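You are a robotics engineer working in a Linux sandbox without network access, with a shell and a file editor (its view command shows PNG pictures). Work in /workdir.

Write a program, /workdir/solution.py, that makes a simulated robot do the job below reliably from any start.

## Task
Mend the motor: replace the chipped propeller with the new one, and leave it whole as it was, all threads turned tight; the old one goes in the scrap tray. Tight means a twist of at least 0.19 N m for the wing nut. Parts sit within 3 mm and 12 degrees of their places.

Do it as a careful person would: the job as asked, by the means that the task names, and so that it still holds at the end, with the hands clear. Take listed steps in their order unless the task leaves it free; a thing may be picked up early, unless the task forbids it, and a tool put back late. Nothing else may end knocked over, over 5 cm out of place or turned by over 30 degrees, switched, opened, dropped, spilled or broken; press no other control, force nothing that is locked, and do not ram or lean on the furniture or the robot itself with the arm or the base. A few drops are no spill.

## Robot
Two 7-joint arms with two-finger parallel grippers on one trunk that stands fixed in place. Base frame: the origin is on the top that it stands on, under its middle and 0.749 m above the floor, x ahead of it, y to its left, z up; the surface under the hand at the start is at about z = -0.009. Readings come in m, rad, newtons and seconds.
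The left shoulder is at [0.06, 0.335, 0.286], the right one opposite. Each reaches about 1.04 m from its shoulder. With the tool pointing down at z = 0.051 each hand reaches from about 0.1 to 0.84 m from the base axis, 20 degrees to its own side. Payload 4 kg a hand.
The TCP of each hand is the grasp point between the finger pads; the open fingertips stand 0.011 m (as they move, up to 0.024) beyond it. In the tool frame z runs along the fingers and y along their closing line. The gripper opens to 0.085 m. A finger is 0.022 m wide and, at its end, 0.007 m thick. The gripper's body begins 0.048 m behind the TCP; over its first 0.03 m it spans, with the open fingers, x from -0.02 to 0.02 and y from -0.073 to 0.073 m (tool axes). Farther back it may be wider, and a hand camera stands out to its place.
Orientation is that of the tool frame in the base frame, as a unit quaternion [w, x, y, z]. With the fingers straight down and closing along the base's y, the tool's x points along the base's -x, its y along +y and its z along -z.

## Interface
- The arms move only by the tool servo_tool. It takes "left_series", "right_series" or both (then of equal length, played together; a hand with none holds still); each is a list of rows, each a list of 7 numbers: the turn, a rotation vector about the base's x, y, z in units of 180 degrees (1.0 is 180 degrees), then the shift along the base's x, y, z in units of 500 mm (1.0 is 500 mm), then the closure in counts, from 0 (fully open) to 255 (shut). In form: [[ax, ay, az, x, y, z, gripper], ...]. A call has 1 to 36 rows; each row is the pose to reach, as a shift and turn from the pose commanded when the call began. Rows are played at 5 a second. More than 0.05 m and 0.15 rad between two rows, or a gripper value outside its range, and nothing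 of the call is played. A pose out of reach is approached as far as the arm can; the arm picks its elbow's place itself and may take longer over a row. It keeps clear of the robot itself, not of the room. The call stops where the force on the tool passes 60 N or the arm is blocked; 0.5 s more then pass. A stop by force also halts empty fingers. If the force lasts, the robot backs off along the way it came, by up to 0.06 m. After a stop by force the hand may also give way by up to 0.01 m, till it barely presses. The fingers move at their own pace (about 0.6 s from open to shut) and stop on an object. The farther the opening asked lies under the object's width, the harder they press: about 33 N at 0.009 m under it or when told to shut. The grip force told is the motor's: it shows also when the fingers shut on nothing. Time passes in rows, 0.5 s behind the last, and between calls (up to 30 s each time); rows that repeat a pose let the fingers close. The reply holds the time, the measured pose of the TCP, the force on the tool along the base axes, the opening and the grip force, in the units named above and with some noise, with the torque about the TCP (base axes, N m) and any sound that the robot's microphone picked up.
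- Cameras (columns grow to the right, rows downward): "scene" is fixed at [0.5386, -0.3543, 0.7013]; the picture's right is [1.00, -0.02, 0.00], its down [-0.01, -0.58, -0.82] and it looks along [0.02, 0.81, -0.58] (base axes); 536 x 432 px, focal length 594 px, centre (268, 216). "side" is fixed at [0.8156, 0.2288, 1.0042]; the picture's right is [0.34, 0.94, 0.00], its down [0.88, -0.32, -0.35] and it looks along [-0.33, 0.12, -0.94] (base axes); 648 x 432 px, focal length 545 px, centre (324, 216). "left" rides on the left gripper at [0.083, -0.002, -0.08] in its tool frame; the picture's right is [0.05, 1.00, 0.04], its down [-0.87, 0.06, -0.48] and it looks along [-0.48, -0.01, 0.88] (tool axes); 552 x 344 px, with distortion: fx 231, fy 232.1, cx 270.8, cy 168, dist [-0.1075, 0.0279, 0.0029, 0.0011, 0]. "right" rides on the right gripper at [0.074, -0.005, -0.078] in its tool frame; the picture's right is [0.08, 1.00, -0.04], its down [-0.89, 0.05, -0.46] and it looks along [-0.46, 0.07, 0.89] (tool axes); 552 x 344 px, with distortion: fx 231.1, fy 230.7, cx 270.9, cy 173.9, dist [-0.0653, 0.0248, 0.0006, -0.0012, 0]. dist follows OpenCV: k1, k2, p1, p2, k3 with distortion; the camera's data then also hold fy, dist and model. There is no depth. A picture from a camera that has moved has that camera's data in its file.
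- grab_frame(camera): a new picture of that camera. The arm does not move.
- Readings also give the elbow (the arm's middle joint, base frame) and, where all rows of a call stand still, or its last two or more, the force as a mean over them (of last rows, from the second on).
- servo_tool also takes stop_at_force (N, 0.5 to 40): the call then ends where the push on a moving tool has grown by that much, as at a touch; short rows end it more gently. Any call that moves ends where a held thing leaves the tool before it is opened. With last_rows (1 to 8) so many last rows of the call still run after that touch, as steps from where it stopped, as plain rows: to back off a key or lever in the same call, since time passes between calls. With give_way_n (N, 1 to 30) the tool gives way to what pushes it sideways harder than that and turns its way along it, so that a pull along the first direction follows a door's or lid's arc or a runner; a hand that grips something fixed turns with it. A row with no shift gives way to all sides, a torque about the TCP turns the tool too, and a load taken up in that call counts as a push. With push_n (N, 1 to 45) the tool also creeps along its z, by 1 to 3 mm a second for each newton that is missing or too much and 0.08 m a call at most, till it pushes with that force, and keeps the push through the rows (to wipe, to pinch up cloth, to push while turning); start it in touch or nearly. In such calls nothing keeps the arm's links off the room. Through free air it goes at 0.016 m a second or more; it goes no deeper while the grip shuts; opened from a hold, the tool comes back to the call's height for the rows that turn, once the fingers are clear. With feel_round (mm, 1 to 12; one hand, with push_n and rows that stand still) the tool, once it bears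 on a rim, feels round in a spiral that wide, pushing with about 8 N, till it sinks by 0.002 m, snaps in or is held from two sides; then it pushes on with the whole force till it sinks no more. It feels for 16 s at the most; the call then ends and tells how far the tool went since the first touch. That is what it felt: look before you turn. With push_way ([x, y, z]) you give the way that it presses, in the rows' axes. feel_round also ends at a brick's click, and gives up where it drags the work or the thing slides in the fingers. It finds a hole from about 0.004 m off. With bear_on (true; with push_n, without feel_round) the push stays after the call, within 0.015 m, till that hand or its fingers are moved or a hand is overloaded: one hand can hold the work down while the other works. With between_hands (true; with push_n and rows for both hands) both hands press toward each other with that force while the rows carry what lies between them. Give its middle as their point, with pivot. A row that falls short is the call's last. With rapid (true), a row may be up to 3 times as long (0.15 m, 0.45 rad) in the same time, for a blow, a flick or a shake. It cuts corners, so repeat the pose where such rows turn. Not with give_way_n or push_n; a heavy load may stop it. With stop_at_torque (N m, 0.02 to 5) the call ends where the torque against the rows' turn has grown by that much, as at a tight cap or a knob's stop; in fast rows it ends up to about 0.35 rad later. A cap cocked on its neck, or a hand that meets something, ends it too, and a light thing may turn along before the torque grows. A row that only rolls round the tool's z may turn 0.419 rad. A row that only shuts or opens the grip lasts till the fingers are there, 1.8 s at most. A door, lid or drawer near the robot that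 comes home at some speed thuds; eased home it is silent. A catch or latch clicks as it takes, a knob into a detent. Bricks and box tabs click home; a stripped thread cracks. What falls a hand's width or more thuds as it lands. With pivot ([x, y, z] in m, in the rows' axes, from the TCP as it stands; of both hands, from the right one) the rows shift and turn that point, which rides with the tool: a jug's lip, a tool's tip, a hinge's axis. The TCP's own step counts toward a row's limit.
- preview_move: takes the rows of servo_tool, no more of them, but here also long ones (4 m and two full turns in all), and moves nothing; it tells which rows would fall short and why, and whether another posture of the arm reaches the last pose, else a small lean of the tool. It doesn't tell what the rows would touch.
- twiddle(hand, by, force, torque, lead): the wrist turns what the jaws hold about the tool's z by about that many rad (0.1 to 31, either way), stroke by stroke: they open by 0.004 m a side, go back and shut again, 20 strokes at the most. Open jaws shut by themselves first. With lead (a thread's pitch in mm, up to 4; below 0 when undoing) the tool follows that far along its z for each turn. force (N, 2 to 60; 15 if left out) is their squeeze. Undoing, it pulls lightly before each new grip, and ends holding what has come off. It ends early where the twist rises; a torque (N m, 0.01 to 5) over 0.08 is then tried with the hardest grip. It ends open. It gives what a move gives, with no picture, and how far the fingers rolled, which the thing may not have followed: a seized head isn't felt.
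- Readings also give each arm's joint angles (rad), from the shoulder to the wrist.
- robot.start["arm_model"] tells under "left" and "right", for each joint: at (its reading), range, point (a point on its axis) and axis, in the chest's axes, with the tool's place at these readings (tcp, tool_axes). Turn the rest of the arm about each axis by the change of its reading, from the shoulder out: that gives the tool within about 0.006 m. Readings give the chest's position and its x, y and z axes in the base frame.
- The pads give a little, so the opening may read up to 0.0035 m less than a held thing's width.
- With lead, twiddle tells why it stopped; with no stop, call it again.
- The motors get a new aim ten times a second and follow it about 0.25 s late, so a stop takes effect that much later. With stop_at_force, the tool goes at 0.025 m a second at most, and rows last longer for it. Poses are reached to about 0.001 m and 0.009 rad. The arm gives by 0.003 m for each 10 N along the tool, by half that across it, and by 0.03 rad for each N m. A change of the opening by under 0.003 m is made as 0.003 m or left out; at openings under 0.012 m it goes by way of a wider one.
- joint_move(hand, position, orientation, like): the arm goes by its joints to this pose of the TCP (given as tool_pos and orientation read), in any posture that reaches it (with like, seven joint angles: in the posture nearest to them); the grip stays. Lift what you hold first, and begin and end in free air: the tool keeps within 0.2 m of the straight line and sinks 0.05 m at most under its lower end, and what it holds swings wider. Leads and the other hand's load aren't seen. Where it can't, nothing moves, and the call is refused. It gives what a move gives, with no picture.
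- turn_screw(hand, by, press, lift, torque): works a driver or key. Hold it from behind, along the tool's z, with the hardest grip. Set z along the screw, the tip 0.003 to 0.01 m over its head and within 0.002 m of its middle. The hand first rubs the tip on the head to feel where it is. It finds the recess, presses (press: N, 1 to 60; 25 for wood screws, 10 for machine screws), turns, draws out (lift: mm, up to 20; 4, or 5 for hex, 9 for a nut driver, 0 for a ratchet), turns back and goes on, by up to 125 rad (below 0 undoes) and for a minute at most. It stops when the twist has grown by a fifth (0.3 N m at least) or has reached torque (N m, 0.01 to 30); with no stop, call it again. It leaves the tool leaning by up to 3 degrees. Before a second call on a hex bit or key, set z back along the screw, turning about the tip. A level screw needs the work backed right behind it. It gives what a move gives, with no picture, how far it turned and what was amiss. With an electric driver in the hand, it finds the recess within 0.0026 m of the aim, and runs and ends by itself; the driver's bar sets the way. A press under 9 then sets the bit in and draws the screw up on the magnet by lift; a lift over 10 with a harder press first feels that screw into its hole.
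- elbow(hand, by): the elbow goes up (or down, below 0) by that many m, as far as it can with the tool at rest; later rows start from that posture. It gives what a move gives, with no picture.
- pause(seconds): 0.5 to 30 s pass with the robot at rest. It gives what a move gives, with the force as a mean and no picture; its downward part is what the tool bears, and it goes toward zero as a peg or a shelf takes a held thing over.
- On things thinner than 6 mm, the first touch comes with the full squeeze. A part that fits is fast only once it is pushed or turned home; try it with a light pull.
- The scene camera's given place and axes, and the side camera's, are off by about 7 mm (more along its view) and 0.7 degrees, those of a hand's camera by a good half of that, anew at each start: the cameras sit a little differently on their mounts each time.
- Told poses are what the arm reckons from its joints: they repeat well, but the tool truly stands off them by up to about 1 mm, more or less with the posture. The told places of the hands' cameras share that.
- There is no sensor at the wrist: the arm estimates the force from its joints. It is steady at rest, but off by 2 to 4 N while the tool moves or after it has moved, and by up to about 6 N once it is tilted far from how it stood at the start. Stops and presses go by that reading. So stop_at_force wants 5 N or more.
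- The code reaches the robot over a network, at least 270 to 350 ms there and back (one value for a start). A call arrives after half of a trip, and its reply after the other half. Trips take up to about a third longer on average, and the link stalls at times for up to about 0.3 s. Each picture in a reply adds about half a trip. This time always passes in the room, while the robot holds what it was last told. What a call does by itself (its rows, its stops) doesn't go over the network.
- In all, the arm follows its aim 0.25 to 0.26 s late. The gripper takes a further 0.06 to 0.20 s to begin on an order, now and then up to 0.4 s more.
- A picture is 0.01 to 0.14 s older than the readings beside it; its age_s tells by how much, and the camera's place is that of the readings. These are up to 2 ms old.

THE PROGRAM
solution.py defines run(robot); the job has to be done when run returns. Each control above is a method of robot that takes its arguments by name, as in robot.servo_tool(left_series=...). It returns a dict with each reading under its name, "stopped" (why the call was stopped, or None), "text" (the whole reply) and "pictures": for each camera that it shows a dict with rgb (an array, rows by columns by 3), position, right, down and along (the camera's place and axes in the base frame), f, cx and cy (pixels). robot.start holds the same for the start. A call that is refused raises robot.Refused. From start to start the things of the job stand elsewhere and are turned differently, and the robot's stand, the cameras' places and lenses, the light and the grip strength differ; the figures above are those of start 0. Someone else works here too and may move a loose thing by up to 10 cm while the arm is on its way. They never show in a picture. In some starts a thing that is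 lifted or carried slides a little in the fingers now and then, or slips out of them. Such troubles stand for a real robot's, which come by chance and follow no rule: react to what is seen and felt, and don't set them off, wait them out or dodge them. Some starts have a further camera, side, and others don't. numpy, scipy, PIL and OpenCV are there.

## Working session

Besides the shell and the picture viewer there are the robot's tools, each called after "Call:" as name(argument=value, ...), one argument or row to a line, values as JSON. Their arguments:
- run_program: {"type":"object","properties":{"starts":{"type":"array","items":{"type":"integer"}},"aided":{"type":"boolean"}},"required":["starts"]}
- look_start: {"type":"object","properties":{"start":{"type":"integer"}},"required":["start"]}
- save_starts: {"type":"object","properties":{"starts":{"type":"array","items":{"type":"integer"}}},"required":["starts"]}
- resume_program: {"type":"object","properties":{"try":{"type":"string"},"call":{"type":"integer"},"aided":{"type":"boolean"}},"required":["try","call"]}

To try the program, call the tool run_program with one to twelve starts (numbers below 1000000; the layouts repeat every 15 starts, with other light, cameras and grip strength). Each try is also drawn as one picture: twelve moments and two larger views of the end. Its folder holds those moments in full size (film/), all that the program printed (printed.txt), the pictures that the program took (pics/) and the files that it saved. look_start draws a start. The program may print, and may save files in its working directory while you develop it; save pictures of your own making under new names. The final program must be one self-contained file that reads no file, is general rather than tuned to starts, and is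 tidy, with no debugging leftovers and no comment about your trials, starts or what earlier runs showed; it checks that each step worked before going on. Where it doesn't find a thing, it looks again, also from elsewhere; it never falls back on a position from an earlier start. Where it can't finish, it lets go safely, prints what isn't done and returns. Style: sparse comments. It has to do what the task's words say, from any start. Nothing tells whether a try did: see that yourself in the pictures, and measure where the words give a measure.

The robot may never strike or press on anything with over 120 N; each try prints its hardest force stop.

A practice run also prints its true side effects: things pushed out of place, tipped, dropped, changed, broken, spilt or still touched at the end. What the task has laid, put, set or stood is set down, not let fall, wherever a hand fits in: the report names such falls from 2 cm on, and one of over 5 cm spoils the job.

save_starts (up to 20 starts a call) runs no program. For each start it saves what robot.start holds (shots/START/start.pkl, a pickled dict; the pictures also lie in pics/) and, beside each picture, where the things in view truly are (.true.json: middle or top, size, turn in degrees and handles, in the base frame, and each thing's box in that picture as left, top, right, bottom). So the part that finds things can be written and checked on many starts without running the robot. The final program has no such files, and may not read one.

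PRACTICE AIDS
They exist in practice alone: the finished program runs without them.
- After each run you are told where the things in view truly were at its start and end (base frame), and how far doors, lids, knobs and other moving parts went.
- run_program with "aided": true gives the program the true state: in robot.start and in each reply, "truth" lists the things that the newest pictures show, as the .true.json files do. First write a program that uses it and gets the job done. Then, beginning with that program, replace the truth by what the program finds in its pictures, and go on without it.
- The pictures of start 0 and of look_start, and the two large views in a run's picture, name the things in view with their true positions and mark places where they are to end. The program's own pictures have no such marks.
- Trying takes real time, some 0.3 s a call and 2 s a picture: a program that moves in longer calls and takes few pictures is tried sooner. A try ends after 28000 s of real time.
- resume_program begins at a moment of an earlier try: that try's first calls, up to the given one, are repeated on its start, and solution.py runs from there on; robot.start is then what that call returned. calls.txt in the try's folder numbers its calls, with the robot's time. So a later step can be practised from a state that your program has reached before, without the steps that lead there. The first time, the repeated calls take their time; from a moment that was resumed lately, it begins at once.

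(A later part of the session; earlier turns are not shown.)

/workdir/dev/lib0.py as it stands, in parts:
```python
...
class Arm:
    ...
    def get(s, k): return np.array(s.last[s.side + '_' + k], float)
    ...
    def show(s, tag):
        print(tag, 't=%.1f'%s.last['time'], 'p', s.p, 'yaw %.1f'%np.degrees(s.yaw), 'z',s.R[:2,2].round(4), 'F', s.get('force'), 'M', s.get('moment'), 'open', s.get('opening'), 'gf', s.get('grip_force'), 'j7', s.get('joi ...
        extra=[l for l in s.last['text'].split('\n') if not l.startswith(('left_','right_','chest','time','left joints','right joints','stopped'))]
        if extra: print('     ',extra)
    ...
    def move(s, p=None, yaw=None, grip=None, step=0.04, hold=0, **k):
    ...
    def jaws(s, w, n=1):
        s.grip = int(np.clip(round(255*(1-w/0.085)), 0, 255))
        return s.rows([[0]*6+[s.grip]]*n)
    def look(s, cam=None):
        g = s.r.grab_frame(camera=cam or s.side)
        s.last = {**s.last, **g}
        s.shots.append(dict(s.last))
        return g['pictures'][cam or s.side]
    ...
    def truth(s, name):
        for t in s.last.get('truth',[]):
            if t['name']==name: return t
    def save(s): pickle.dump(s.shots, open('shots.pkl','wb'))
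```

View /workdir/v/a.png

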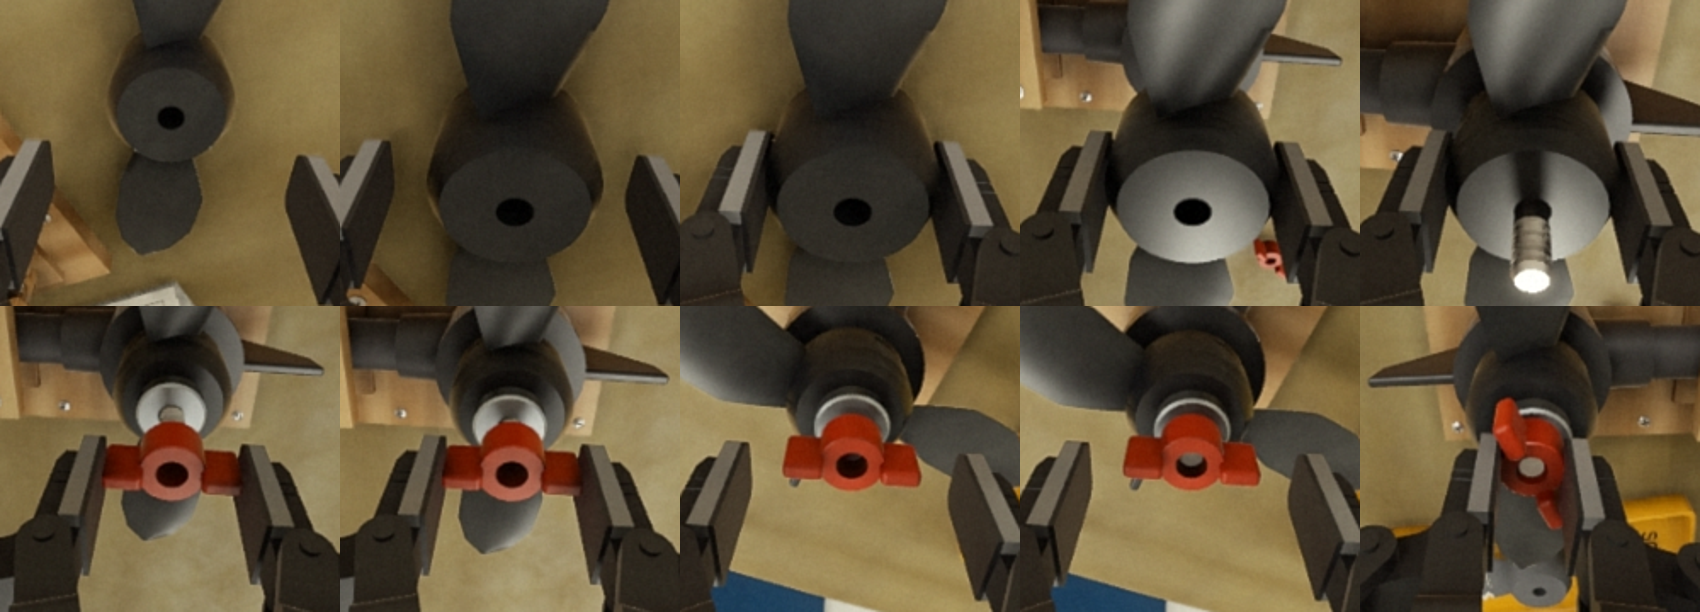

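```bash
cd /workdir; tail -12 runs/006_start0/calls.txt
cat > dev/e5.py <<'E'
def run(robot):
    a = Arm(robot, 'left')
    n = np.array([0.5046,0.4116]); z0=-0.009; py=np.radians(46)
    S=lambda h,q=n: np.array([q[0],q[1],z0+h])
    def tr(*names):
        for x in names: t=a.truth(x); print('   ',t and (t['centre'],t['yaw'],t['tilt'],t['foot_top_z']))
    def roll(ang,dz=0,per=0.4,hold=0,**k):
        m=int(np.ceil(abs(ang)/per))
        rows=[[0,0,ang*i/m/np.pi,0,0,dz*i/m/0.5,a.grip] for i in range(1,m+1)]
        a.rows(rows+[rows[-1]]*hold,**k)
    a.jaws(0.056)
    a.move(S(0.1435),np.radians(154),hold=2); a.show('at'); a.look(); tr('wing nut')
    for i in range(3):
        a.jaws(0); a.show('shut')
        roll(-np.pi,-0.00075,stop_at_torque=0.1); a.show('roll'); tr('wing nut')
        a.jaws(0.056); a.show('open')
        if a.last['stopped']: break
        roll(np.pi); a.show('back')
    a.jaws(0); a.show('shut')
    for i in range(45):
        roll(-np.radians(12 if i<8 else 5),hold=2); t=a.truth('wing nut')
        print(i,'%.1f'%np.degrees(a.yaw),t['yaw'],a.get('moment'),a.get('force'),a.get('opening'),a.get('joint angles'),[l for l in a.last['text'].split('\n') if 'sound' in l], a.truth('new propeller')['yaw'])
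        if a.get('opening')<0.04: break
    a.look()
    a.save()
E
cat dev/lib0.py dev/e5.py > solution.py
```

```text
94 363.0 s servo_tool
95 365.8 s servo_tool
96 368.0 s servo_tool
97 368.4 s grab_frame
98 370.8 s servo_tool
99 371.3 s grab_frame
100 436.9 s twiddle
101 437.2 s grab_frame
102 498.6 s twiddle
103 499.0 s grab_frame
104 571.1 s twiddle
105 571.4 s grab_frame
```

Call:
resume_program(
  try="runs/006_start0",
  call=102,
  aided=true,
)

```text
start 0: the program ran to its end; ended at 599 s after 62 calls; force stops 0; side effects: tp nut is still touched; picture: runs/007_start0/film.png
truly, at the start (base frame, m): new propeller middle [0.381, 0.322, 0.008], turned -70.0 degrees; zinc anode washer middle [0.505, 0.412, 0.099], turned 46.0 degrees; wing nut middle [0.505, 0.412, 0.114], turned 46.0 degrees; chipped propeller middle [0.505, 0.412, 0.078], turned 46.0 degrees; scrap tray top [0.649, 0.559, -0.006], turned 54.0 degrees; leaflet middle [0.399, 0.677, 0.123], turned 47.0 degrees; yellow plug middle [0.092, 0.183, -0.002], turned 9.0 degrees
truly, at the end (base frame, m): new propeller middle [0.505, 0.411, 0.078], turned 46.0 degrees; zinc anode washer middle [0.504, 0.412, 0.099], turned 47.0 degrees; wing nut middle [0.505, 0.412, 0.116], turned 51.0 degrees; chipped propeller middle [0.637, 0.548, 0.012], turned -35.0 degrees; scrap tray top [0.649, 0.559, -0.006], turned 54.0 degrees; scrap tray middle [0.649, 0.559, 0.002], turned 54.0 degrees; leaflet middle [0.399, 0.677, 0.123], turned 47.0 degrees; yellow plug middle [0.092, 0.183, -0.002], turned 9.0 degrees
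0.1  0.2 -2.8] 0.044 [ 0.354  0.641  0.827  1.772 -0.555  0.979 -0.408] [] 46.0
24 -122.0 151.0 [0.05 0.08 0.25] [ 0.3  0.6 -2.8] 0.044 [ 0.34   0.632  0.801  1.772 -0.536  0.97  -0.335] [] 46.0
25 -126.9 146.0 [-0.02  0.    0.08] [ 0.4  0.9 -2.4] 0.044 [ 0.326  0.623  0.777  1.772 -0.518  0.962 -0.264] [] 46.0
26 -131.7 141.0 [-0.09  0.2   0.21] [ 1.   0.8 -3. ] 0.044 [ 0.312  0.616  0.752  1.772 -0.503  0.955 -0.195] [] 46.0
27 -137.1 136.0 [0.11 0.03 0.13] [ 0.4 -0.4 -3.7] 0.044 [ 0.295  0.609  0.726  1.772 -0.483  0.946 -0.119] [] 46.0
28 -141.9 131.0 [0.26 0.06 0.16] [ 0.  -0.6 -2.2] 0.044 [ 0.281  0.604  0.702  1.772 -0.468  0.939 -0.051] [] 46.0
29 -146.9 126.0 [ 0.14 -0.02  0.17] [ 0.  -0.1 -3.4] 0.044 [ 0.265  0.597  0.675  1.77  -0.45   0.932  0.021] [] 46.0
30 -151.6 121.0 [0.13 0.03 0.28] [ 0.6  0.  -2.6] 0.044 [ 0.25   0.592  0.651  1.77  -0.433  0.927  0.091] [] 46.0
31 -156.8 116.0 [0.4  0.02 0.26] [-0.8 -1.3 -3.9] 0.044 [ 0.234  0.585  0.625  1.77  -0.415  0.92   0.164] [] 46.0
32 -161.8 111.0 [0.51 0.32 0.14] [ 1.1 -1.7 -3. ] 0.044 [ 0.218  0.579  0.6    1.77  -0.4    0.915  0.236] [] 46.0
33 -167.1 106.0 [0.47 0.2  0.04] [ 0.8 -0.8 -2.4] 0.044 [ 0.201  0.574  0.572  1.768 -0.38   0.909  0.311] [] 46.0
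34 -171.7 101.0 [0.22 0.01 0.06] [-0.1  0.  -2.1] 0.044 [ 0.185  0.571  0.55   1.768 -0.365  0.904  0.377] [] 46.0
35 -176.9 96.0 [-0.19  0.22  0.12] [ 1.3  2.1 -4.2] 0.044 [ 0.169  0.565  0.524  1.766 -0.347  0.899  0.45 ] [] 46.0
36 178.3 91.0 [-0.05 -0.03  0.14] [ 0.8  1.  -3.3] 0.044 [ 0.168  0.565  0.522  1.766 -0.347  0.899  0.534] [] 46.0
37 173.3 86.0 [-0.06  0.05  0.08] [ 0.9  0.4 -3.9] 0.044 [ 0.15   0.562  0.496  1.766 -0.33   0.895  0.607] [] 46.0
38 168.3 81.0 [0.15 0.24 0.14] [ 1.9  0.2 -2.4] 0.044 [ 0.134  0.559  0.471  1.765 -0.312  0.892  0.677] [] 46.0
39 163.1 76.0 [ 0.54 -0.05  0.31] [-0.3 -2.2 -1.9] 0.044 [ 0.117  0.555  0.443  1.765 -0.295  0.888  0.752] [] 46.0
40 158.2 71.0 [ 0.38 -0.01  0.29] [-0.2 -0.5 -2.9] 0.044 [ 0.099  0.552  0.419  1.763 -0.279  0.885  0.822] [] 46.0
41 153.2 66.0 [0.17 0.18 0.3 ] [ 0.8  0.  -3.5] 0.044 [ 0.084  0.548  0.394  1.763 -0.262  0.881  0.894] [] 46.0
42 148.0 61.0 [0.23 0.1  0.21] [-0.5  0.2 -3.2] 0.044 [ 0.066  0.546  0.368  1.761 -0.244  0.878  0.969] [] 46.0
43 143.4 56.0 [0.05 0.17 0.21] [-0.3 -0.1 -2.5] 0.044 [ 0.051  0.545  0.344  1.761 -0.229  0.876  1.035] [] 46.0
44 138.3 51.0 [0.06 0.04 0.1 ] [ 0.5  0.9 -1.6] 0.044 [ 0.033  0.541  0.319  1.759 -0.211  0.873  1.108] [] 46.0
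```

```bash
cd /workdir; head -14 runs/007_start0/printed.txt | cut -c1-260; tail -2 runs/007_start0/calls.txt
```

```text
at t=505.8 p [0.5046 0.4121 0.1348] yaw 154.1 z [-0.0039  0.0009] F [-0.5  0.   0.1] M [0.16 0.1  0.18] open 0.056 gf 0.0 j7 0.468 stop None
    ([0.505, 0.412, 0.117], 64.0, 0, [0.107, 0.128])
shut t=508.3 p [0.5044 0.412  0.1347] yaw 154.1 z [-0.0058  0.0013] F [-0.4  0.3  0.4] M [0.12 0.14 0.19] open 0.044 gf 32.6 j7 0.469 stop None
roll t=509.6 p [0.5045 0.412  0.1346] yaw 140.5 z [-0.0056  0.002 ] F [ 0.2  1.2 -0.3] M [-0.11  0.    0.05] open 0.044 gf 33.3 j7 0.6 stop stopped in row 2 (left hand): the torque grew by the amount asked; the commanded pose is now the measured one
    ([0.505, 0.412, 0.117], 51.0, 0, [0.107, 0.128])
open t=510.8 p [0.5044 0.4121 0.1345] yaw 140.5 z [-0.0056  0.002 ] F [ 0.1  1.  -0.9] M [-0.01  0.06  0.07] open 0.056 gf 0.1 j7 0.6 stop None
back t=514.0 p [0.5046 0.4119 0.1349] yaw -39.2 z [0.0044 0.0005] F [-0.4 -0.9 -1.6] M [0.29 0.06 0.2 ] open 0.056 gf 0.0 j7 -1.417 stop None
shut t=515.9 p [0.5046 0.412  0.1346] yaw -39.4 z [ 0.0038 -0.0013] F [-0.8 -0.5  0. ] M [ 0.21 -0.02  0.23] open 0.044 gf 32.4 j7 -1.414 stop None
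roll t=517.6 p [0.5047 0.4119 0.1344] yaw -87.6 z [-0.0028 -0.0001] F [0.2 0.2 1.2] M [0.14 0.04 0.4 ] open 0.044 gf 32.8 j7 -0.951 stop stopped in row 3 (left hand): the torque grew by the amount asked; the commanded pose is now the measured one
    ([0.505, 0.412, 0.117], 3.0, 0, [0.107, 0.128])
open t=519.0 p [0.5047 0.4119 0.1344] yaw -87.6 z [-0.0028 -0.0001] F [-0.1  0.3  1.3] M [0.16 0.03 0.42] open 0.056 gf 0.0 j7 -0.951 stop None
back t=522.2 p [0.5047 0.4113 0.1341] yaw 59.1 z [-0.001   0.0017] F [ 0.9  1.5 -0.9] M [-0.24  0.41  0.13] open 0.056 gf 0.0 j7 -3.067 stop None
      ['left hand out of reach, approached as far as the arm can: row 7 (row 7: the arm would meet the other arm; short by 0.0 m and 0.192 rad)']
shut t=524.1 p [0.5044 0.4117 0.1345] yaw 59.1 z [0. 0.] F [-1.6  2.5 -1.3] M [-0.27  0.06  0.13] open 0.0212 gf 33.0 j7 -3.061 stop None
163 597.9 s servo_tool
164 598.2 s grab_frame
```

```bash
cd /workdir; 
cat > dev/e6.py <<'E'
def run(robot):
    a = Arm(robot, 'left')
    n = np.array([0.5046,0.4116]); z0=-0.009; py=np.radians(46)
    S=lambda h,q=n: np.array([q[0],q[1],z0+h])
    def tr(*names):
        for x in names: t=a.truth(x); print('   ',t and (t['centre'],t['yaw'],t['tilt'],t['foot_top_z']))
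    def roll(ang,dz=0,per=0.4,hold=0,**k):
        m=int(np.ceil(abs(ang)/per))
        rows=[[0,0,ang*i/m/np.pi,0,0,dz*i/m/0.5,a.grip] for i in range(1,m+1)]
        a.rows(rows+[rows[-1]]*hold,**k)
    a.jaws(0.056); roll(np.pi); a.jaws(0); roll(-np.pi,-0.00075); a.jaws(0.056); roll(np.pi,-0.002); a.jaws(0); a.show('shut'); roll(-1.5,-0.0004)
    for i in range(50):
        roll(-np.radians(8),hold=2); t=a.truth('wing nut')
        print(i,'%.1f'%np.degrees(a.yaw),t['yaw'],a.get('moment')[2],a.get('force')[2],a.get('opening'),a.get('joint angles')[6],[l[:60] for l in a.last['text'].split('\n') if not l.startswith(('left','right','chest','time'))], a.truth('new propeller')['yaw'])
        if a.get('opening')<0.04: break
    a.look()
    a.save()
E
cat dev/lib0.py dev/e6.py > solution.py
```

```text
(no output)
```

Call:
resume_program(
  try="runs/007_start0",
  call=163,
  aided=true,
)

```text
start 0: the program ran to its end; ended at 640 s after 24 calls; force stops 0; side effects: tp nut is still touched; picture: runs/008_start0/film.png
truly, at the start (base frame, m): new propeller middle [0.381, 0.322, 0.008], turned -70.0 degrees; zinc anode washer middle [0.505, 0.412, 0.099], turned 46.0 degrees; wing nut middle [0.505, 0.412, 0.114], turned 46.0 degrees; chipped propeller middle [0.505, 0.412, 0.078], turned 46.0 degrees; scrap tray top [0.649, 0.559, -0.006], turned 54.0 degrees; leaflet middle [0.399, 0.677, 0.123], turned 47.0 degrees; yellow plug middle [0.092, 0.183, -0.002], turned 9.0 degrees
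truly, at the end (base frame, m): new propeller middle [0.505, 0.411, 0.078], turned 46.0 degrees; zinc anode washer middle [0.504, 0.412, 0.099], turned 47.0 degrees; wing nut middle [0.505, 0.412, 0.114], turned 70.0 degrees; chipped propeller middle [0.637, 0.548, 0.012], turned -35.0 degrees; scrap tray top [0.649, 0.559, -0.006], turned 54.0 degrees; scrap tray middle [0.649, 0.559, 0.002], turned 54.0 degrees; leaflet middle [0.399, 0.677, 0.123], turned 47.0 degrees; yellow plug middle [0.092, 0.183, -0.002], turned 9.0 degrees
shut t=614.7 p [0.5048 0.4116 0.1313] yaw -41.9 z [-0.0075  0.0029] F [-1.  -0.2 -0.8] M [ 0.18 -0.01  0.41] open 0.044 gf 32.5 j7 -1.323 stop None
0 -135.7 137.0 0.15 1.4 0.044 -0.403 [] 46.0
1 -143.8 129.0 0.1 0.5 0.044 -0.286 [] 46.0
2 -151.8 121.0 0.23 0.5 0.044 -0.171 [] 46.0
3 -159.9 113.0 0.37 1.4 0.044 -0.051 [] 46.0
4 -168.1 104.0 0.26 -0.1 0.044 0.066 [] 46.0
5 -175.6 97.0 0.1 0.4 0.044 0.178 [] 46.0
6 176.3 89.0 0.19 0.9 0.044 0.297 [] 46.0
7 168.4 81.0 0.46 0.8 0.044 0.41 [] 46.0
8 160.7 73.0 0.43 -0.3 0.044 0.522 [] 46.0
9 152.7 65.0 0.51 0.6 0.044 0.639 [] 46.0
10 145.2 63.0 0.83 1.3 0.0444 0.749 [] 46.0
11 136.4 63.0 0.54 -0.2 0.044 0.876 [] 46.0
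12 128.3 63.0 0.49 0.5 0.0424 0.993 [] 46.0
13 120.1 63.0 0.25 1.5 0.0404 1.114 [] 46.0
14 111.8 70.0 0.13 -0.5 0.028 1.236 [] 46.0
```

```bash
cd /workdir; cat > dev/ik.py <<'E'
import numpy as np, pickle, sys
from scipy.spatial.transform import Rotation as Rot
from scipy.optimize import least_squares
DOWN = np.diag([-1.0, 1.0, -1.0])
def fk(m,q,chest):
    R=np.eye(3); t=np.zeros(3)
    for i in range(7):
        Ri=Rot.from_rotvec(np.array(m['axis'][i])*(q[i]-m['at'][i])).as_matrix(); p=np.array(m['point'][i])
        t=t+R@(p-Ri@p); R=R@Ri
    return R@np.array(m['tcp'])+t+chest, R@np.array(m['tool_axes']).T
if __name__=='__main__':
    d=pickle.load(open('shots/11/start.pkl','rb')); ch=np.array(d['chest position'])
    print(d['text'])
    rng=np.random.default_rng(0)
    for side in ['left','right']:
        m=d['arm_model'][side]; lo,hi=np.array(m['range']).T
        for name,P in [('nut',[0.23,-0.372,0.14]),('nutup',[0.23,-0.372,0.165]),('hub',[0.23,-0.372,0.098]),('tray',[0.275,-0.565,0.03]),('new',[0.158,-0.123,0.03])]:
            best=[]
            for k in range(12):
                q0=np.clip(np.array(m['at'])+rng.normal(0,0.8,7)*(k>0),lo+.01,hi-.01)
                def f(q):
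                    p,R=fk(m,q,ch); return np.r_[(p-P)*100,(R[:,2]-[0,0,-1])]
                r=least_squares(f,q0,bounds=(lo,hi)); best.append((np.degrees(np.linalg.norm(r.fun)),r.x.round(2)))
            print(side,name,'first %.2f'%best[0][0],best[0][1],'best',min(best,key=lambda b:b[0]))
E
python3 dev/ik.py
cat > dev/e7.py <<'E'
def run(robot):
    a = Arm(robot, 'left')
    n = np.array([0.5046,0.4116]); z0=-0.009; py=np.radians(46)
    S=lambda h,q=n: np.array([q[0],q[1],z0+h])
    def roll(ang,dz=0,per=0.4,hold=0,**k):
        m=int(np.ceil(abs(ang)/per))
        rows=[[0,0,ang*i/m/np.pi,0,0,dz*i/m/0.5,a.grip] for i in range(1,m+1)]
        a.rows(rows+[rows[-1]]*hold,**k)
    def ny(): return a.truth('wing nut')['yaw']
    def snd(): return [l[:80] for l in a.last['text'].split('\n') if not l.startswith(('left','right','chest','time'))]
    a.jaws(0.056); a.move(S(0.1405),np.radians(160),hold=2); a.jaws(0.035); roll(np.radians(35),hold=2); print(ny())
    for i in range(16):
        a.jaws(0.035); roll(-np.radians(3),hold=3); m1=a.get('moment')[2]; o=a.get('opening'); g=a.get('grip_force'); s=snd(); y=a.yaw
        a.jaws(0.05,3); m0=a.get('moment')[2]
        print('%.1f'%(np.degrees(y)-90),ny(),'twist %.2f'%(m1-m0),m0,o,g,s)
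    a.jaws(0.056); a.move(S(0.1425),np.radians(ny()+180),hold=2)
    for i in range(16):
        a.jaws(0.0); roll(-np.radians(4),hold=3); m1=a.get('moment')[2]; o=a.get('opening'); g=a.get('grip_force'); s=snd(); y=a.yaw
        a.jaws(0.045,3); m0=a.get('moment')[2]
        print('%.1f'%(np.degrees(y)+180),ny(),'twist %.2f'%(m1-m0),m0,o,g,s)
E
cat dev/lib0.py dev/e7.py > solution.py; tail -2 runs/008_start0/calls.txt
```

```text
time: 0.0
left_tool_pos: [0.4584, -0.0371, 0.389]
left_orientation: [0.001, -0.001, 1.0, -0.001]
left_force: [-0.1, 0.0, 0.0]
left_moment: [0.01, 0.0, 0.0]
left_opening: 0.0851
left_grip_force: 0.0
left_joint angles: [0.726, 0.59, -0.04, 0.78, 0.023, 1.77, 2.386]
left_elbow: [0.238, 0.179, 0.636]
right_tool_pos: [0.4324, -0.5354, 0.3722]
right_orientation: [-0.001, 0.0, 1.0, -0.001]
right_force: [0.1, 0.1, -0.1]
right_moment: [-0.03, 0.02, 0.0]
right_opening: 0.0851
right_grip_force: 0.0
right_joint angles: [0.012, 0.304, 0.745, 1.354, -0.202, 1.562, -2.431]
right_elbow: [0.1901, -0.3351, 0.6859]
chest position: [0.0001, -0.0001, 0.2857]
chest axes: [[1.0, 0.0005, 0.0], [-0.0005, 1.0, 0.0], [0.0, 0.0, 1.0]]
left nut first 0.97 [ 1.36  1.32  1.2   0.03 -1.19  1.79  3.05] best (np.float64(0.9314758375457484), array([ 1.37,  1.35,  2.39,  0.03, -2.39,  1.81, -2.53]))
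left nutup first 2.07 [ 1.37  1.31  2.39  0.03 -2.39  1.82  3.05] best (np.float64(2.0514506038087226), array([ 1.37,  1.31,  2.48,  0.03,  0.67, -1.82,  0.61]))
left hub first 0.00 [ 1.33  1.33  0.01  0.18 -0.01  1.64  2.95] best (np.float64(5.729575084706805e-05), array([ 1.33,  1.33,  0.01,  0.18, -0.01,  1.64,  2.95]))
left tray first 36.11 [ 1.33  1.57 -0.09  0.03 -3.05 -0.9   0.62] best (np.float64(36.010634659763795), array([ 1.37,  1.58,  2.39,  0.03, -2.38,  0.95, -2.53]))
left new first 0.00 [ 1.1   0.79 -0.4   1.78  0.46  0.67  0.42] best (np.float64(5.729575084521026e-05), array([ 0.9 ,  0.89, -0.74,  1.77,  0.81,  0.81,  0.19]))
right nut first 0.00 [-0.68 -0.   -0.43  2.53 -0.    0.61 -0.4 ] best (np.float64(5.786870807710061e-05), array([-0.68, -0.  , -0.42,  2.53, -0.  ,  0.61, -0.77]))
right nutup first 0.00 [-0.68 -0.09 -0.39  2.47 -0.05  0.75 -0.73] best (np.float64(5.786870806670869e-05), array([-0.68, -0.09, -0.39,  2.47, -0.05,  0.75, -0.73]))
right hub first 4.87 [-1.24  0.75 -1.51  2.53  0.95  0.92 -1.71] best (np.float64(4.8700160646009945), array([-1.24,  0.75, -1.51,  2.53,  0.95,  0.92, -1.72]))
right tray first 0.00 [-0.41  0.62  0.57  2.29 -0.83  0.44  0.41] best (np.float64(5.786870806439638e-05), array([ 1.52, -1.75,  1.22,  2.3 ,  1.47,  1.95, -0.53]))
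right new first 0.00 [ 0.38  0.87 -1.12  2.53  1.43  0.77  2.73] best (np.float64(5.7868708084306604e-05), array([ 0.38,  0.87, -1.12,  2.53,  1.43,  0.77,  2.73]))
186 639.0 s servo_tool
187 639.3 s grab_frame
```

Call:
resume_program(
  try="runs/008_start0",
  call=186,
  aided=true,
)

```text
start 0: the program ran to its end; ended at 825 s after 102 calls; force stops 0; side effects: none; picture: runs/009_start0/film.png
truly, at the start (base frame, m): new propeller middle [0.381, 0.322, 0.008], turned -70.0 degrees; zinc anode washer middle [0.505, 0.412, 0.099], turned 46.0 degrees; wing nut middle [0.505, 0.412, 0.114], turned 46.0 degrees; chipped propeller middle [0.505, 0.412, 0.078], turned 46.0 degrees; scrap tray top [0.649, 0.559, -0.006], turned 54.0 degrees; leaflet middle [0.399, 0.677, 0.123], turned 47.0 degrees; yellow plug middle [0.092, 0.183, -0.002], turned 9.0 degrees
truly, at the end (base frame, m): new propeller middle [0.505, 0.411, 0.078], turned 46.0 degrees; zinc anode washer middle [0.504, 0.412, 0.099], turned 47.0 degrees; wing nut middle [0.505, 0.412, 0.114], turned 63.0 degrees; chipped propeller middle [0.637, 0.548, 0.012], turned -35.0 degrees; scrap tray top [0.649, 0.559, -0.006], turned 54.0 degrees; scrap tray middle [0.649, 0.559, 0.002], turned 54.0 degrees; leaflet middle [0.399, 0.677, 0.123], turned 47.0 degrees; yellow plug middle [0.092, 0.183, -0.002], turned 9.0 degrees
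105.0
-257.3 102.0 twist -0.01 0.23 0.044 26.5 []
-260.4 99.0 twist 0.04 0.26 0.044 26.3 []
-263.4 96.0 twist -0.01 0.28 0.044 26.5 []
-266.2 93.0 twist 0.04 0.19 0.044 26.0 []
-269.3 90.0 twist 0.07 0.15 0.044 26.1 []
87.5 87.0 twist 0.08 0.17 0.044 26.2 []
84.7 84.0 twist 0.07 0.18 0.044 26.5 []
82.1 82.0 twist 0.15 0.15 0.044 26.5 []
78.9 79.0 twist 0.13 0.2 0.044 26.0 []
76.0 76.0 twist 0.22 0.17 0.044 26.5 []
73.1 73.0 twist 0.28 0.2 0.044 26.4 []
70.1 70.0 twist 0.29 0.21 0.044 25.8 []
67.2 68.0 twist 0.32 0.24 0.044 26.0 []
64.3 65.0 twist 0.29 0.2 0.044 26.2 []
61.3 63.0 twist 0.50 0.16 0.044 25.9 []
58.7 63.0 twist 0.58 0.16 0.0444 26.6 []
58.0 63.0 twist 0.20 0.18 0.022 32.4 []
53.7 63.0 twist 0.15 0.08 0.0216 32.6 []
49.8 63.0 twist 0.09 0.08 0.0212 33.1 []
45.7 63.0 twist 0.02 0.12 0.0208 32.8 []
41.8 63.0 twist 0.14 0.2 0.0204 32.8 []
38.6 63.0 twist 0.57 0.23 0.0208 33.2 []
35.5 63.0 twist 0.85 0.18 0.0216 32.4 []
31.3 63.0 twist 0.74 0.15 0.0228 32.7 []
27.0 63.0 twist 0.75 0.3 0.0232 32.9 []
23.4 63.0 twist 0.94 0.21 0.0252 32.6 []
21.8 63.0 twist 2.16 0.24 0.0256 32.9 []
15.7 63.0 twist 1.08 0.07 0.0296 32.6 []
11.7 63.0 twist 0.97 0.32 0.0312 33.1 []
11.4 63.0 twist 0.92 0.25 0.03 32.2 []
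7.1 63.0 twist 1.00 0.15 0.0308 32.6 []
3.4 63.0 twist 0.89 0.15 0.0312 33.1 []
```

```bash
cd /workdir; sed -n 15,17p runs/007_start0/printed.txt | cut -c1-60
cat > dev/p0_head.py <<'E'
"""Replace the chipped propeller: nut and washer off, propellers changed, washer and nut back on."""
import cv2
import numpy as np
from scipy import ndimage
from scipy.optimize import least_squares
from scipy.spatial.transform import Rotation

PI = np.pi
UP = np.array([0.0, 0.0, 1.0])
DOWN = np.diag([-1.0, 1.0, -1.0])


class Failed(Exception):
    """A step that cannot be finished."""


class Dropped(Exception):
    """The held part has left the fingers."""


def turn(vector):
    return Rotation.from_rotvec(vector).as_matrix()


def turn_vector(matrix):
    return Rotation.from_matrix(matrix).as_rotvec()


def rz(angle):
    return turn([0, 0, angle])


def wrap(angle, period=2 * PI):
    return (angle + period / 2) % period - period / 2


def at(xy, z):
    return np.array([xy[0], xy[1], z], float)


def heading(angle):
    return np.array([np.cos(angle), np.sin(angle), 0.0])


def bearing(vector):
    return np.arctan2(vector[1], vector[0])


def span(a, b):
    return np.hypot(a[0] - b[0], a[1] - b[1])


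def swing(a, b):
    """The shortest turn that takes the unit vector a to b."""
    axis = np.cross(a, b)
    size = np.linalg.norm(axis)
    return turn(axis / max(size, 1e-12) * np.arctan2(size, np.dot(a, b)))


def split(R):
    """A tool orientation as a yaw and the lean that remains."""
    yaw = bearing((swing(R[:, 2], -UP) @ R @ DOWN)[:, 0])
    return yaw, turn_vector(rz(-yaw) @ R @ DOWN)


def tool(yaw, lean=0.0):
    """Fingers down, leaning about their closing line; the wrist moves toward heading(yaw)."""
    return rz(yaw) @ turn([0, lean, 0]) @ DOWN


E
cat > dev/p2_arm.py <<'E'
class Arm:
    """One arm, moved in absolute poses."""

    def __init__(self, robot, side):
        self.robot, self.side, self.reply = robot, side, robot.start
        model = robot.start["arm_model"][side]
        joints = np.array(model["point"])
        self.shoulder = at(joints[0], joints[1][2]) + robot.start["chest position"]
        upper, fore = np.linalg.norm(joints[3] - joints[1]), np.linalg.norm(joints[5] - joints[3])
        self.hand = np.linalg.norm(model["tcp"] - joints[5])
        self.nearest = np.sqrt(upper ** 2 + fore ** 2 + 2 * upper * fore * np.cos(model["range"][3][1]))
        self.farthest = upper + fore - 0.01
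        self.aim = self.p, self.R
        self.width = self.opening

    def read(self, name):
        return np.array(self.reply[f"{self.side}_{name}"], float)

    @property
    def p(self):
        return self.read("tool_pos")

    @property
    def R(self):
        return Rotation.from_quat(np.roll(self.read("orientation"), -1)).as_matrix()

    @property
    def opening(self):
        return float(self.read("opening"))

    def room(self, p, R):
        """How far a pose lies inside the arm's reach."""
        stretch = np.linalg.norm(p - self.hand * R[:, 2] - self.shoulder)
        return min(stretch - self.nearest, self.farthest - stretch)

    def mid_yaw(self, p):
        """The yaw at which the last joint is in the middle of its range."""
        return bearing(p - self.shoulder) + PI

    def roll(self, p, yaw):
        return wrap(yaw - self.mid_yaw(p))

    def roll_now(self):
        roll = self.roll(self.aim[0], split(self.aim[1])[0])
        joint = self.read("joint angles")[6] * (-1 if self.side == "left" else 1)
        return joint + wrap(roll - joint)

    def play(self, poses, **options):
        """Play (position, orientation[, opening]) rows; returns why they were stopped."""
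        for first in range(0, len(poses), 36):
            rows, (p0, R0) = [], self.aim
            for p, R, *width in poses[first:first + 36]:
                self.width = width[0] if width else self.width
                closure = np.clip(round(255 * (1 - self.width / 0.085)), 0, 255)
                rows.append([float(v) for v in (*turn_vector(R @ R0.T) / PI, *(p - p0) / 0.5, closure)])
            self.reply = self.robot.servo_tool(**{f"{self.side}_series": rows}, **options)
            short = self.reply["stopped"] or "out of reach" in self.reply["text"] or "push_n" in options
            self.aim = (self.p, self.R) if short else (p, R)
            if self.reply["stopped"]:
                return self.reply["stopped"]
        return None

    def move(self, p, R=None, width=None, speed=0.2, rest=1, **options):
        """Go straight to a pose, rolling the way that the last joint allows."""
        p0, R0 = self.aim
        R = R0 if R is None else R
        (yaw0, lean0), (yaw1, lean1) = split(R0), split(R)
        roll = self.roll_now() - wrap(self.mid_yaw(p) - self.mid_yaw(p0))
        yaw = wrap(yaw1 - yaw0)
        if abs(roll + yaw) > PI + 0.2:
            yaw = wrap(roll + yaw) - roll
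        angle = abs(yaw) + np.linalg.norm(lean1 - lean0)
        count = int(np.ceil(max(np.linalg.norm(p - p0) / (0.2 * speed), angle / 0.14, 1)))
        parts = list(np.arange(1, count + 1) / count)
        if speed > 0.05:
            parts = [0.3 / count] + parts[:-1] + [1 - 0.3 / count, 1.0]
        self.width = self.width if width is None else width
        return self.play([(p0 + s * (p - p0), rz(yaw0 + s * yaw) @ turn(lean0 + s * (lean1 - lean0)) @ DOWN)
                          for s in parts + [1.0] * rest], **options)

    def settle(self, p, R):
        """Take up what is left of the servo's error."""
        for _ in range(3):
            shift, twist = p - self.p, turn_vector(R @ self.R.T)
            if np.linalg.norm(shift) < 0.0004 and np.linalg.norm(twist) < 0.01 or np.linalg.norm(shift) > 0.01:
                break
            self.play([(self.aim[0] + 0.8 * shift, turn(0.6 * twist) @ self.aim[1])] * 2)

    def touch(self, z, force=6.0, speed=0.012):
        """Go down toward z; True if something was met on the way."""
        return bool(self.move(at(self.aim[0], z), speed=speed, rest=0, stop_at_force=force))

    def jaws(self, width, rows=1):
        self.play([(*self.aim, width)] * rows)


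E
cat > dev/dbg.py <<'E'
import pickle
def show(a,tag):
    y,l=split(a.R)
    print(tag,'t=%.1f'%a.reply['time'],'p',a.p,'err',((a.p-a.aim[0])*1000).round(1),'yaw %.1f roll %.2f'%(np.degrees(y),a.roll_now()),'lean',np.degrees(l[:2]).round(1),'F',a.read('force'),'Mz',a.read('moment')[2],'open',a.opening,'gf',a.read('grip_force'),'j',a.read('joint angles')[[2,3,6]],'el',a.read('elbow')[2],str(a.reply['stopped'] or '')[:100],
      [l[:200] for l in a.reply['text'].split('\n') if not l.startswith(('left_','right_','chest','time','left joints','right joints','stopped'))] or '')
E
cat > dev/c1.py <<'E'
def run(robot):
    T = {t['name']: t for t in robot.start['truth']}
    n = np.array(T['wing nut']['centre']); z0=T['chipped propeller']['foot_top_z'][0]-0.07
    side,other=('left','right') if n[1]>0 else ('right','left')
    a,b=Arm(robot,side),Arm(robot,other)
    shots=[]
    def look(arm,tag,cam=None):
        g=robot.grab_frame(camera=cam or arm.side)
        shots.append(dict(tag=tag,pic=g['pictures'][cam or arm.side],p=arm.p,R=arm.R,opening=arm.opening,truth=g.get('truth')))
    q=at(b.shoulder+[0.3,0,0],0.42)
    b.move(at(b.p,0.42)); b.move(q,tool(split(b.R)[0]+wrap(b.mid_yaw(q)-b.mid_yaw(b.p)))); show(b,'parked')
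    s=np.sign(a.roll_now())
    for r,h,off in [(2.1,0.32,0),(0,0.32,0),(-2.1,0.32,0),(-1.57,0.2,0.05),(-1.57,0.165,0),(0,0.165,0),(1.57,0.165,0),(1.57,0.2,-0.05)]:
        y=a.mid_yaw(n)+s*r
        p=at(n,z0+h)+off*heading(y+PI/2)*(-s)
        a.move(p,tool(y),rest=2); show(a,'view'); look(a,'view')
    a.move(at(n,z0+0.175),tool(a.mid_yaw(n)),width=0); a.settle(at(n,z0+0.175),tool(a.mid_yaw(n))); show(a,'settled')
    a.touch(z0+0.14); show(a,'touch'); print('tip',a.p[2]-T['wing nut']['foot_top_z'][1]); shots.append(dict(tag='touch',p=a.p))
    a.move(at(n,z0+0.2))
    a.jaws(0.075)
    t=[t for sh in shots for t in sh.get('truth') or [] if t['name']=='new propeller'][-1]
    P=np.array(t['centre']); y=a.mid_yaw(P)+wrap(np.radians(t['yaw'])-a.mid_yaw(P),PI)
    a.move(at(P,z0+0.2),tool(y)); show(a,'prop'); look(a,'prop')
    a.move(at(P,z0+0.08),tool(y),rest=2); show(a,'prop'); look(a,'prop')
    pickle.dump(dict(shots=shots,T=T),open('shots.pkl','wb'))
E
cat dev/p0_head.py dev/p2_arm.py dev/dbg.py dev/c1.py > solution.py
```

```text
roll t=526.4 p [0.5048 0.4118 0.1341] yaw -2.7 z [-0.0039  0
    ([0.505, 0.412, 0.117], -27.0, 0, [0.106, 0.127])
open t=527.8 p [0.5048 0.4118 0.134 ] yaw -2.7 z [-0.0039  0
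```

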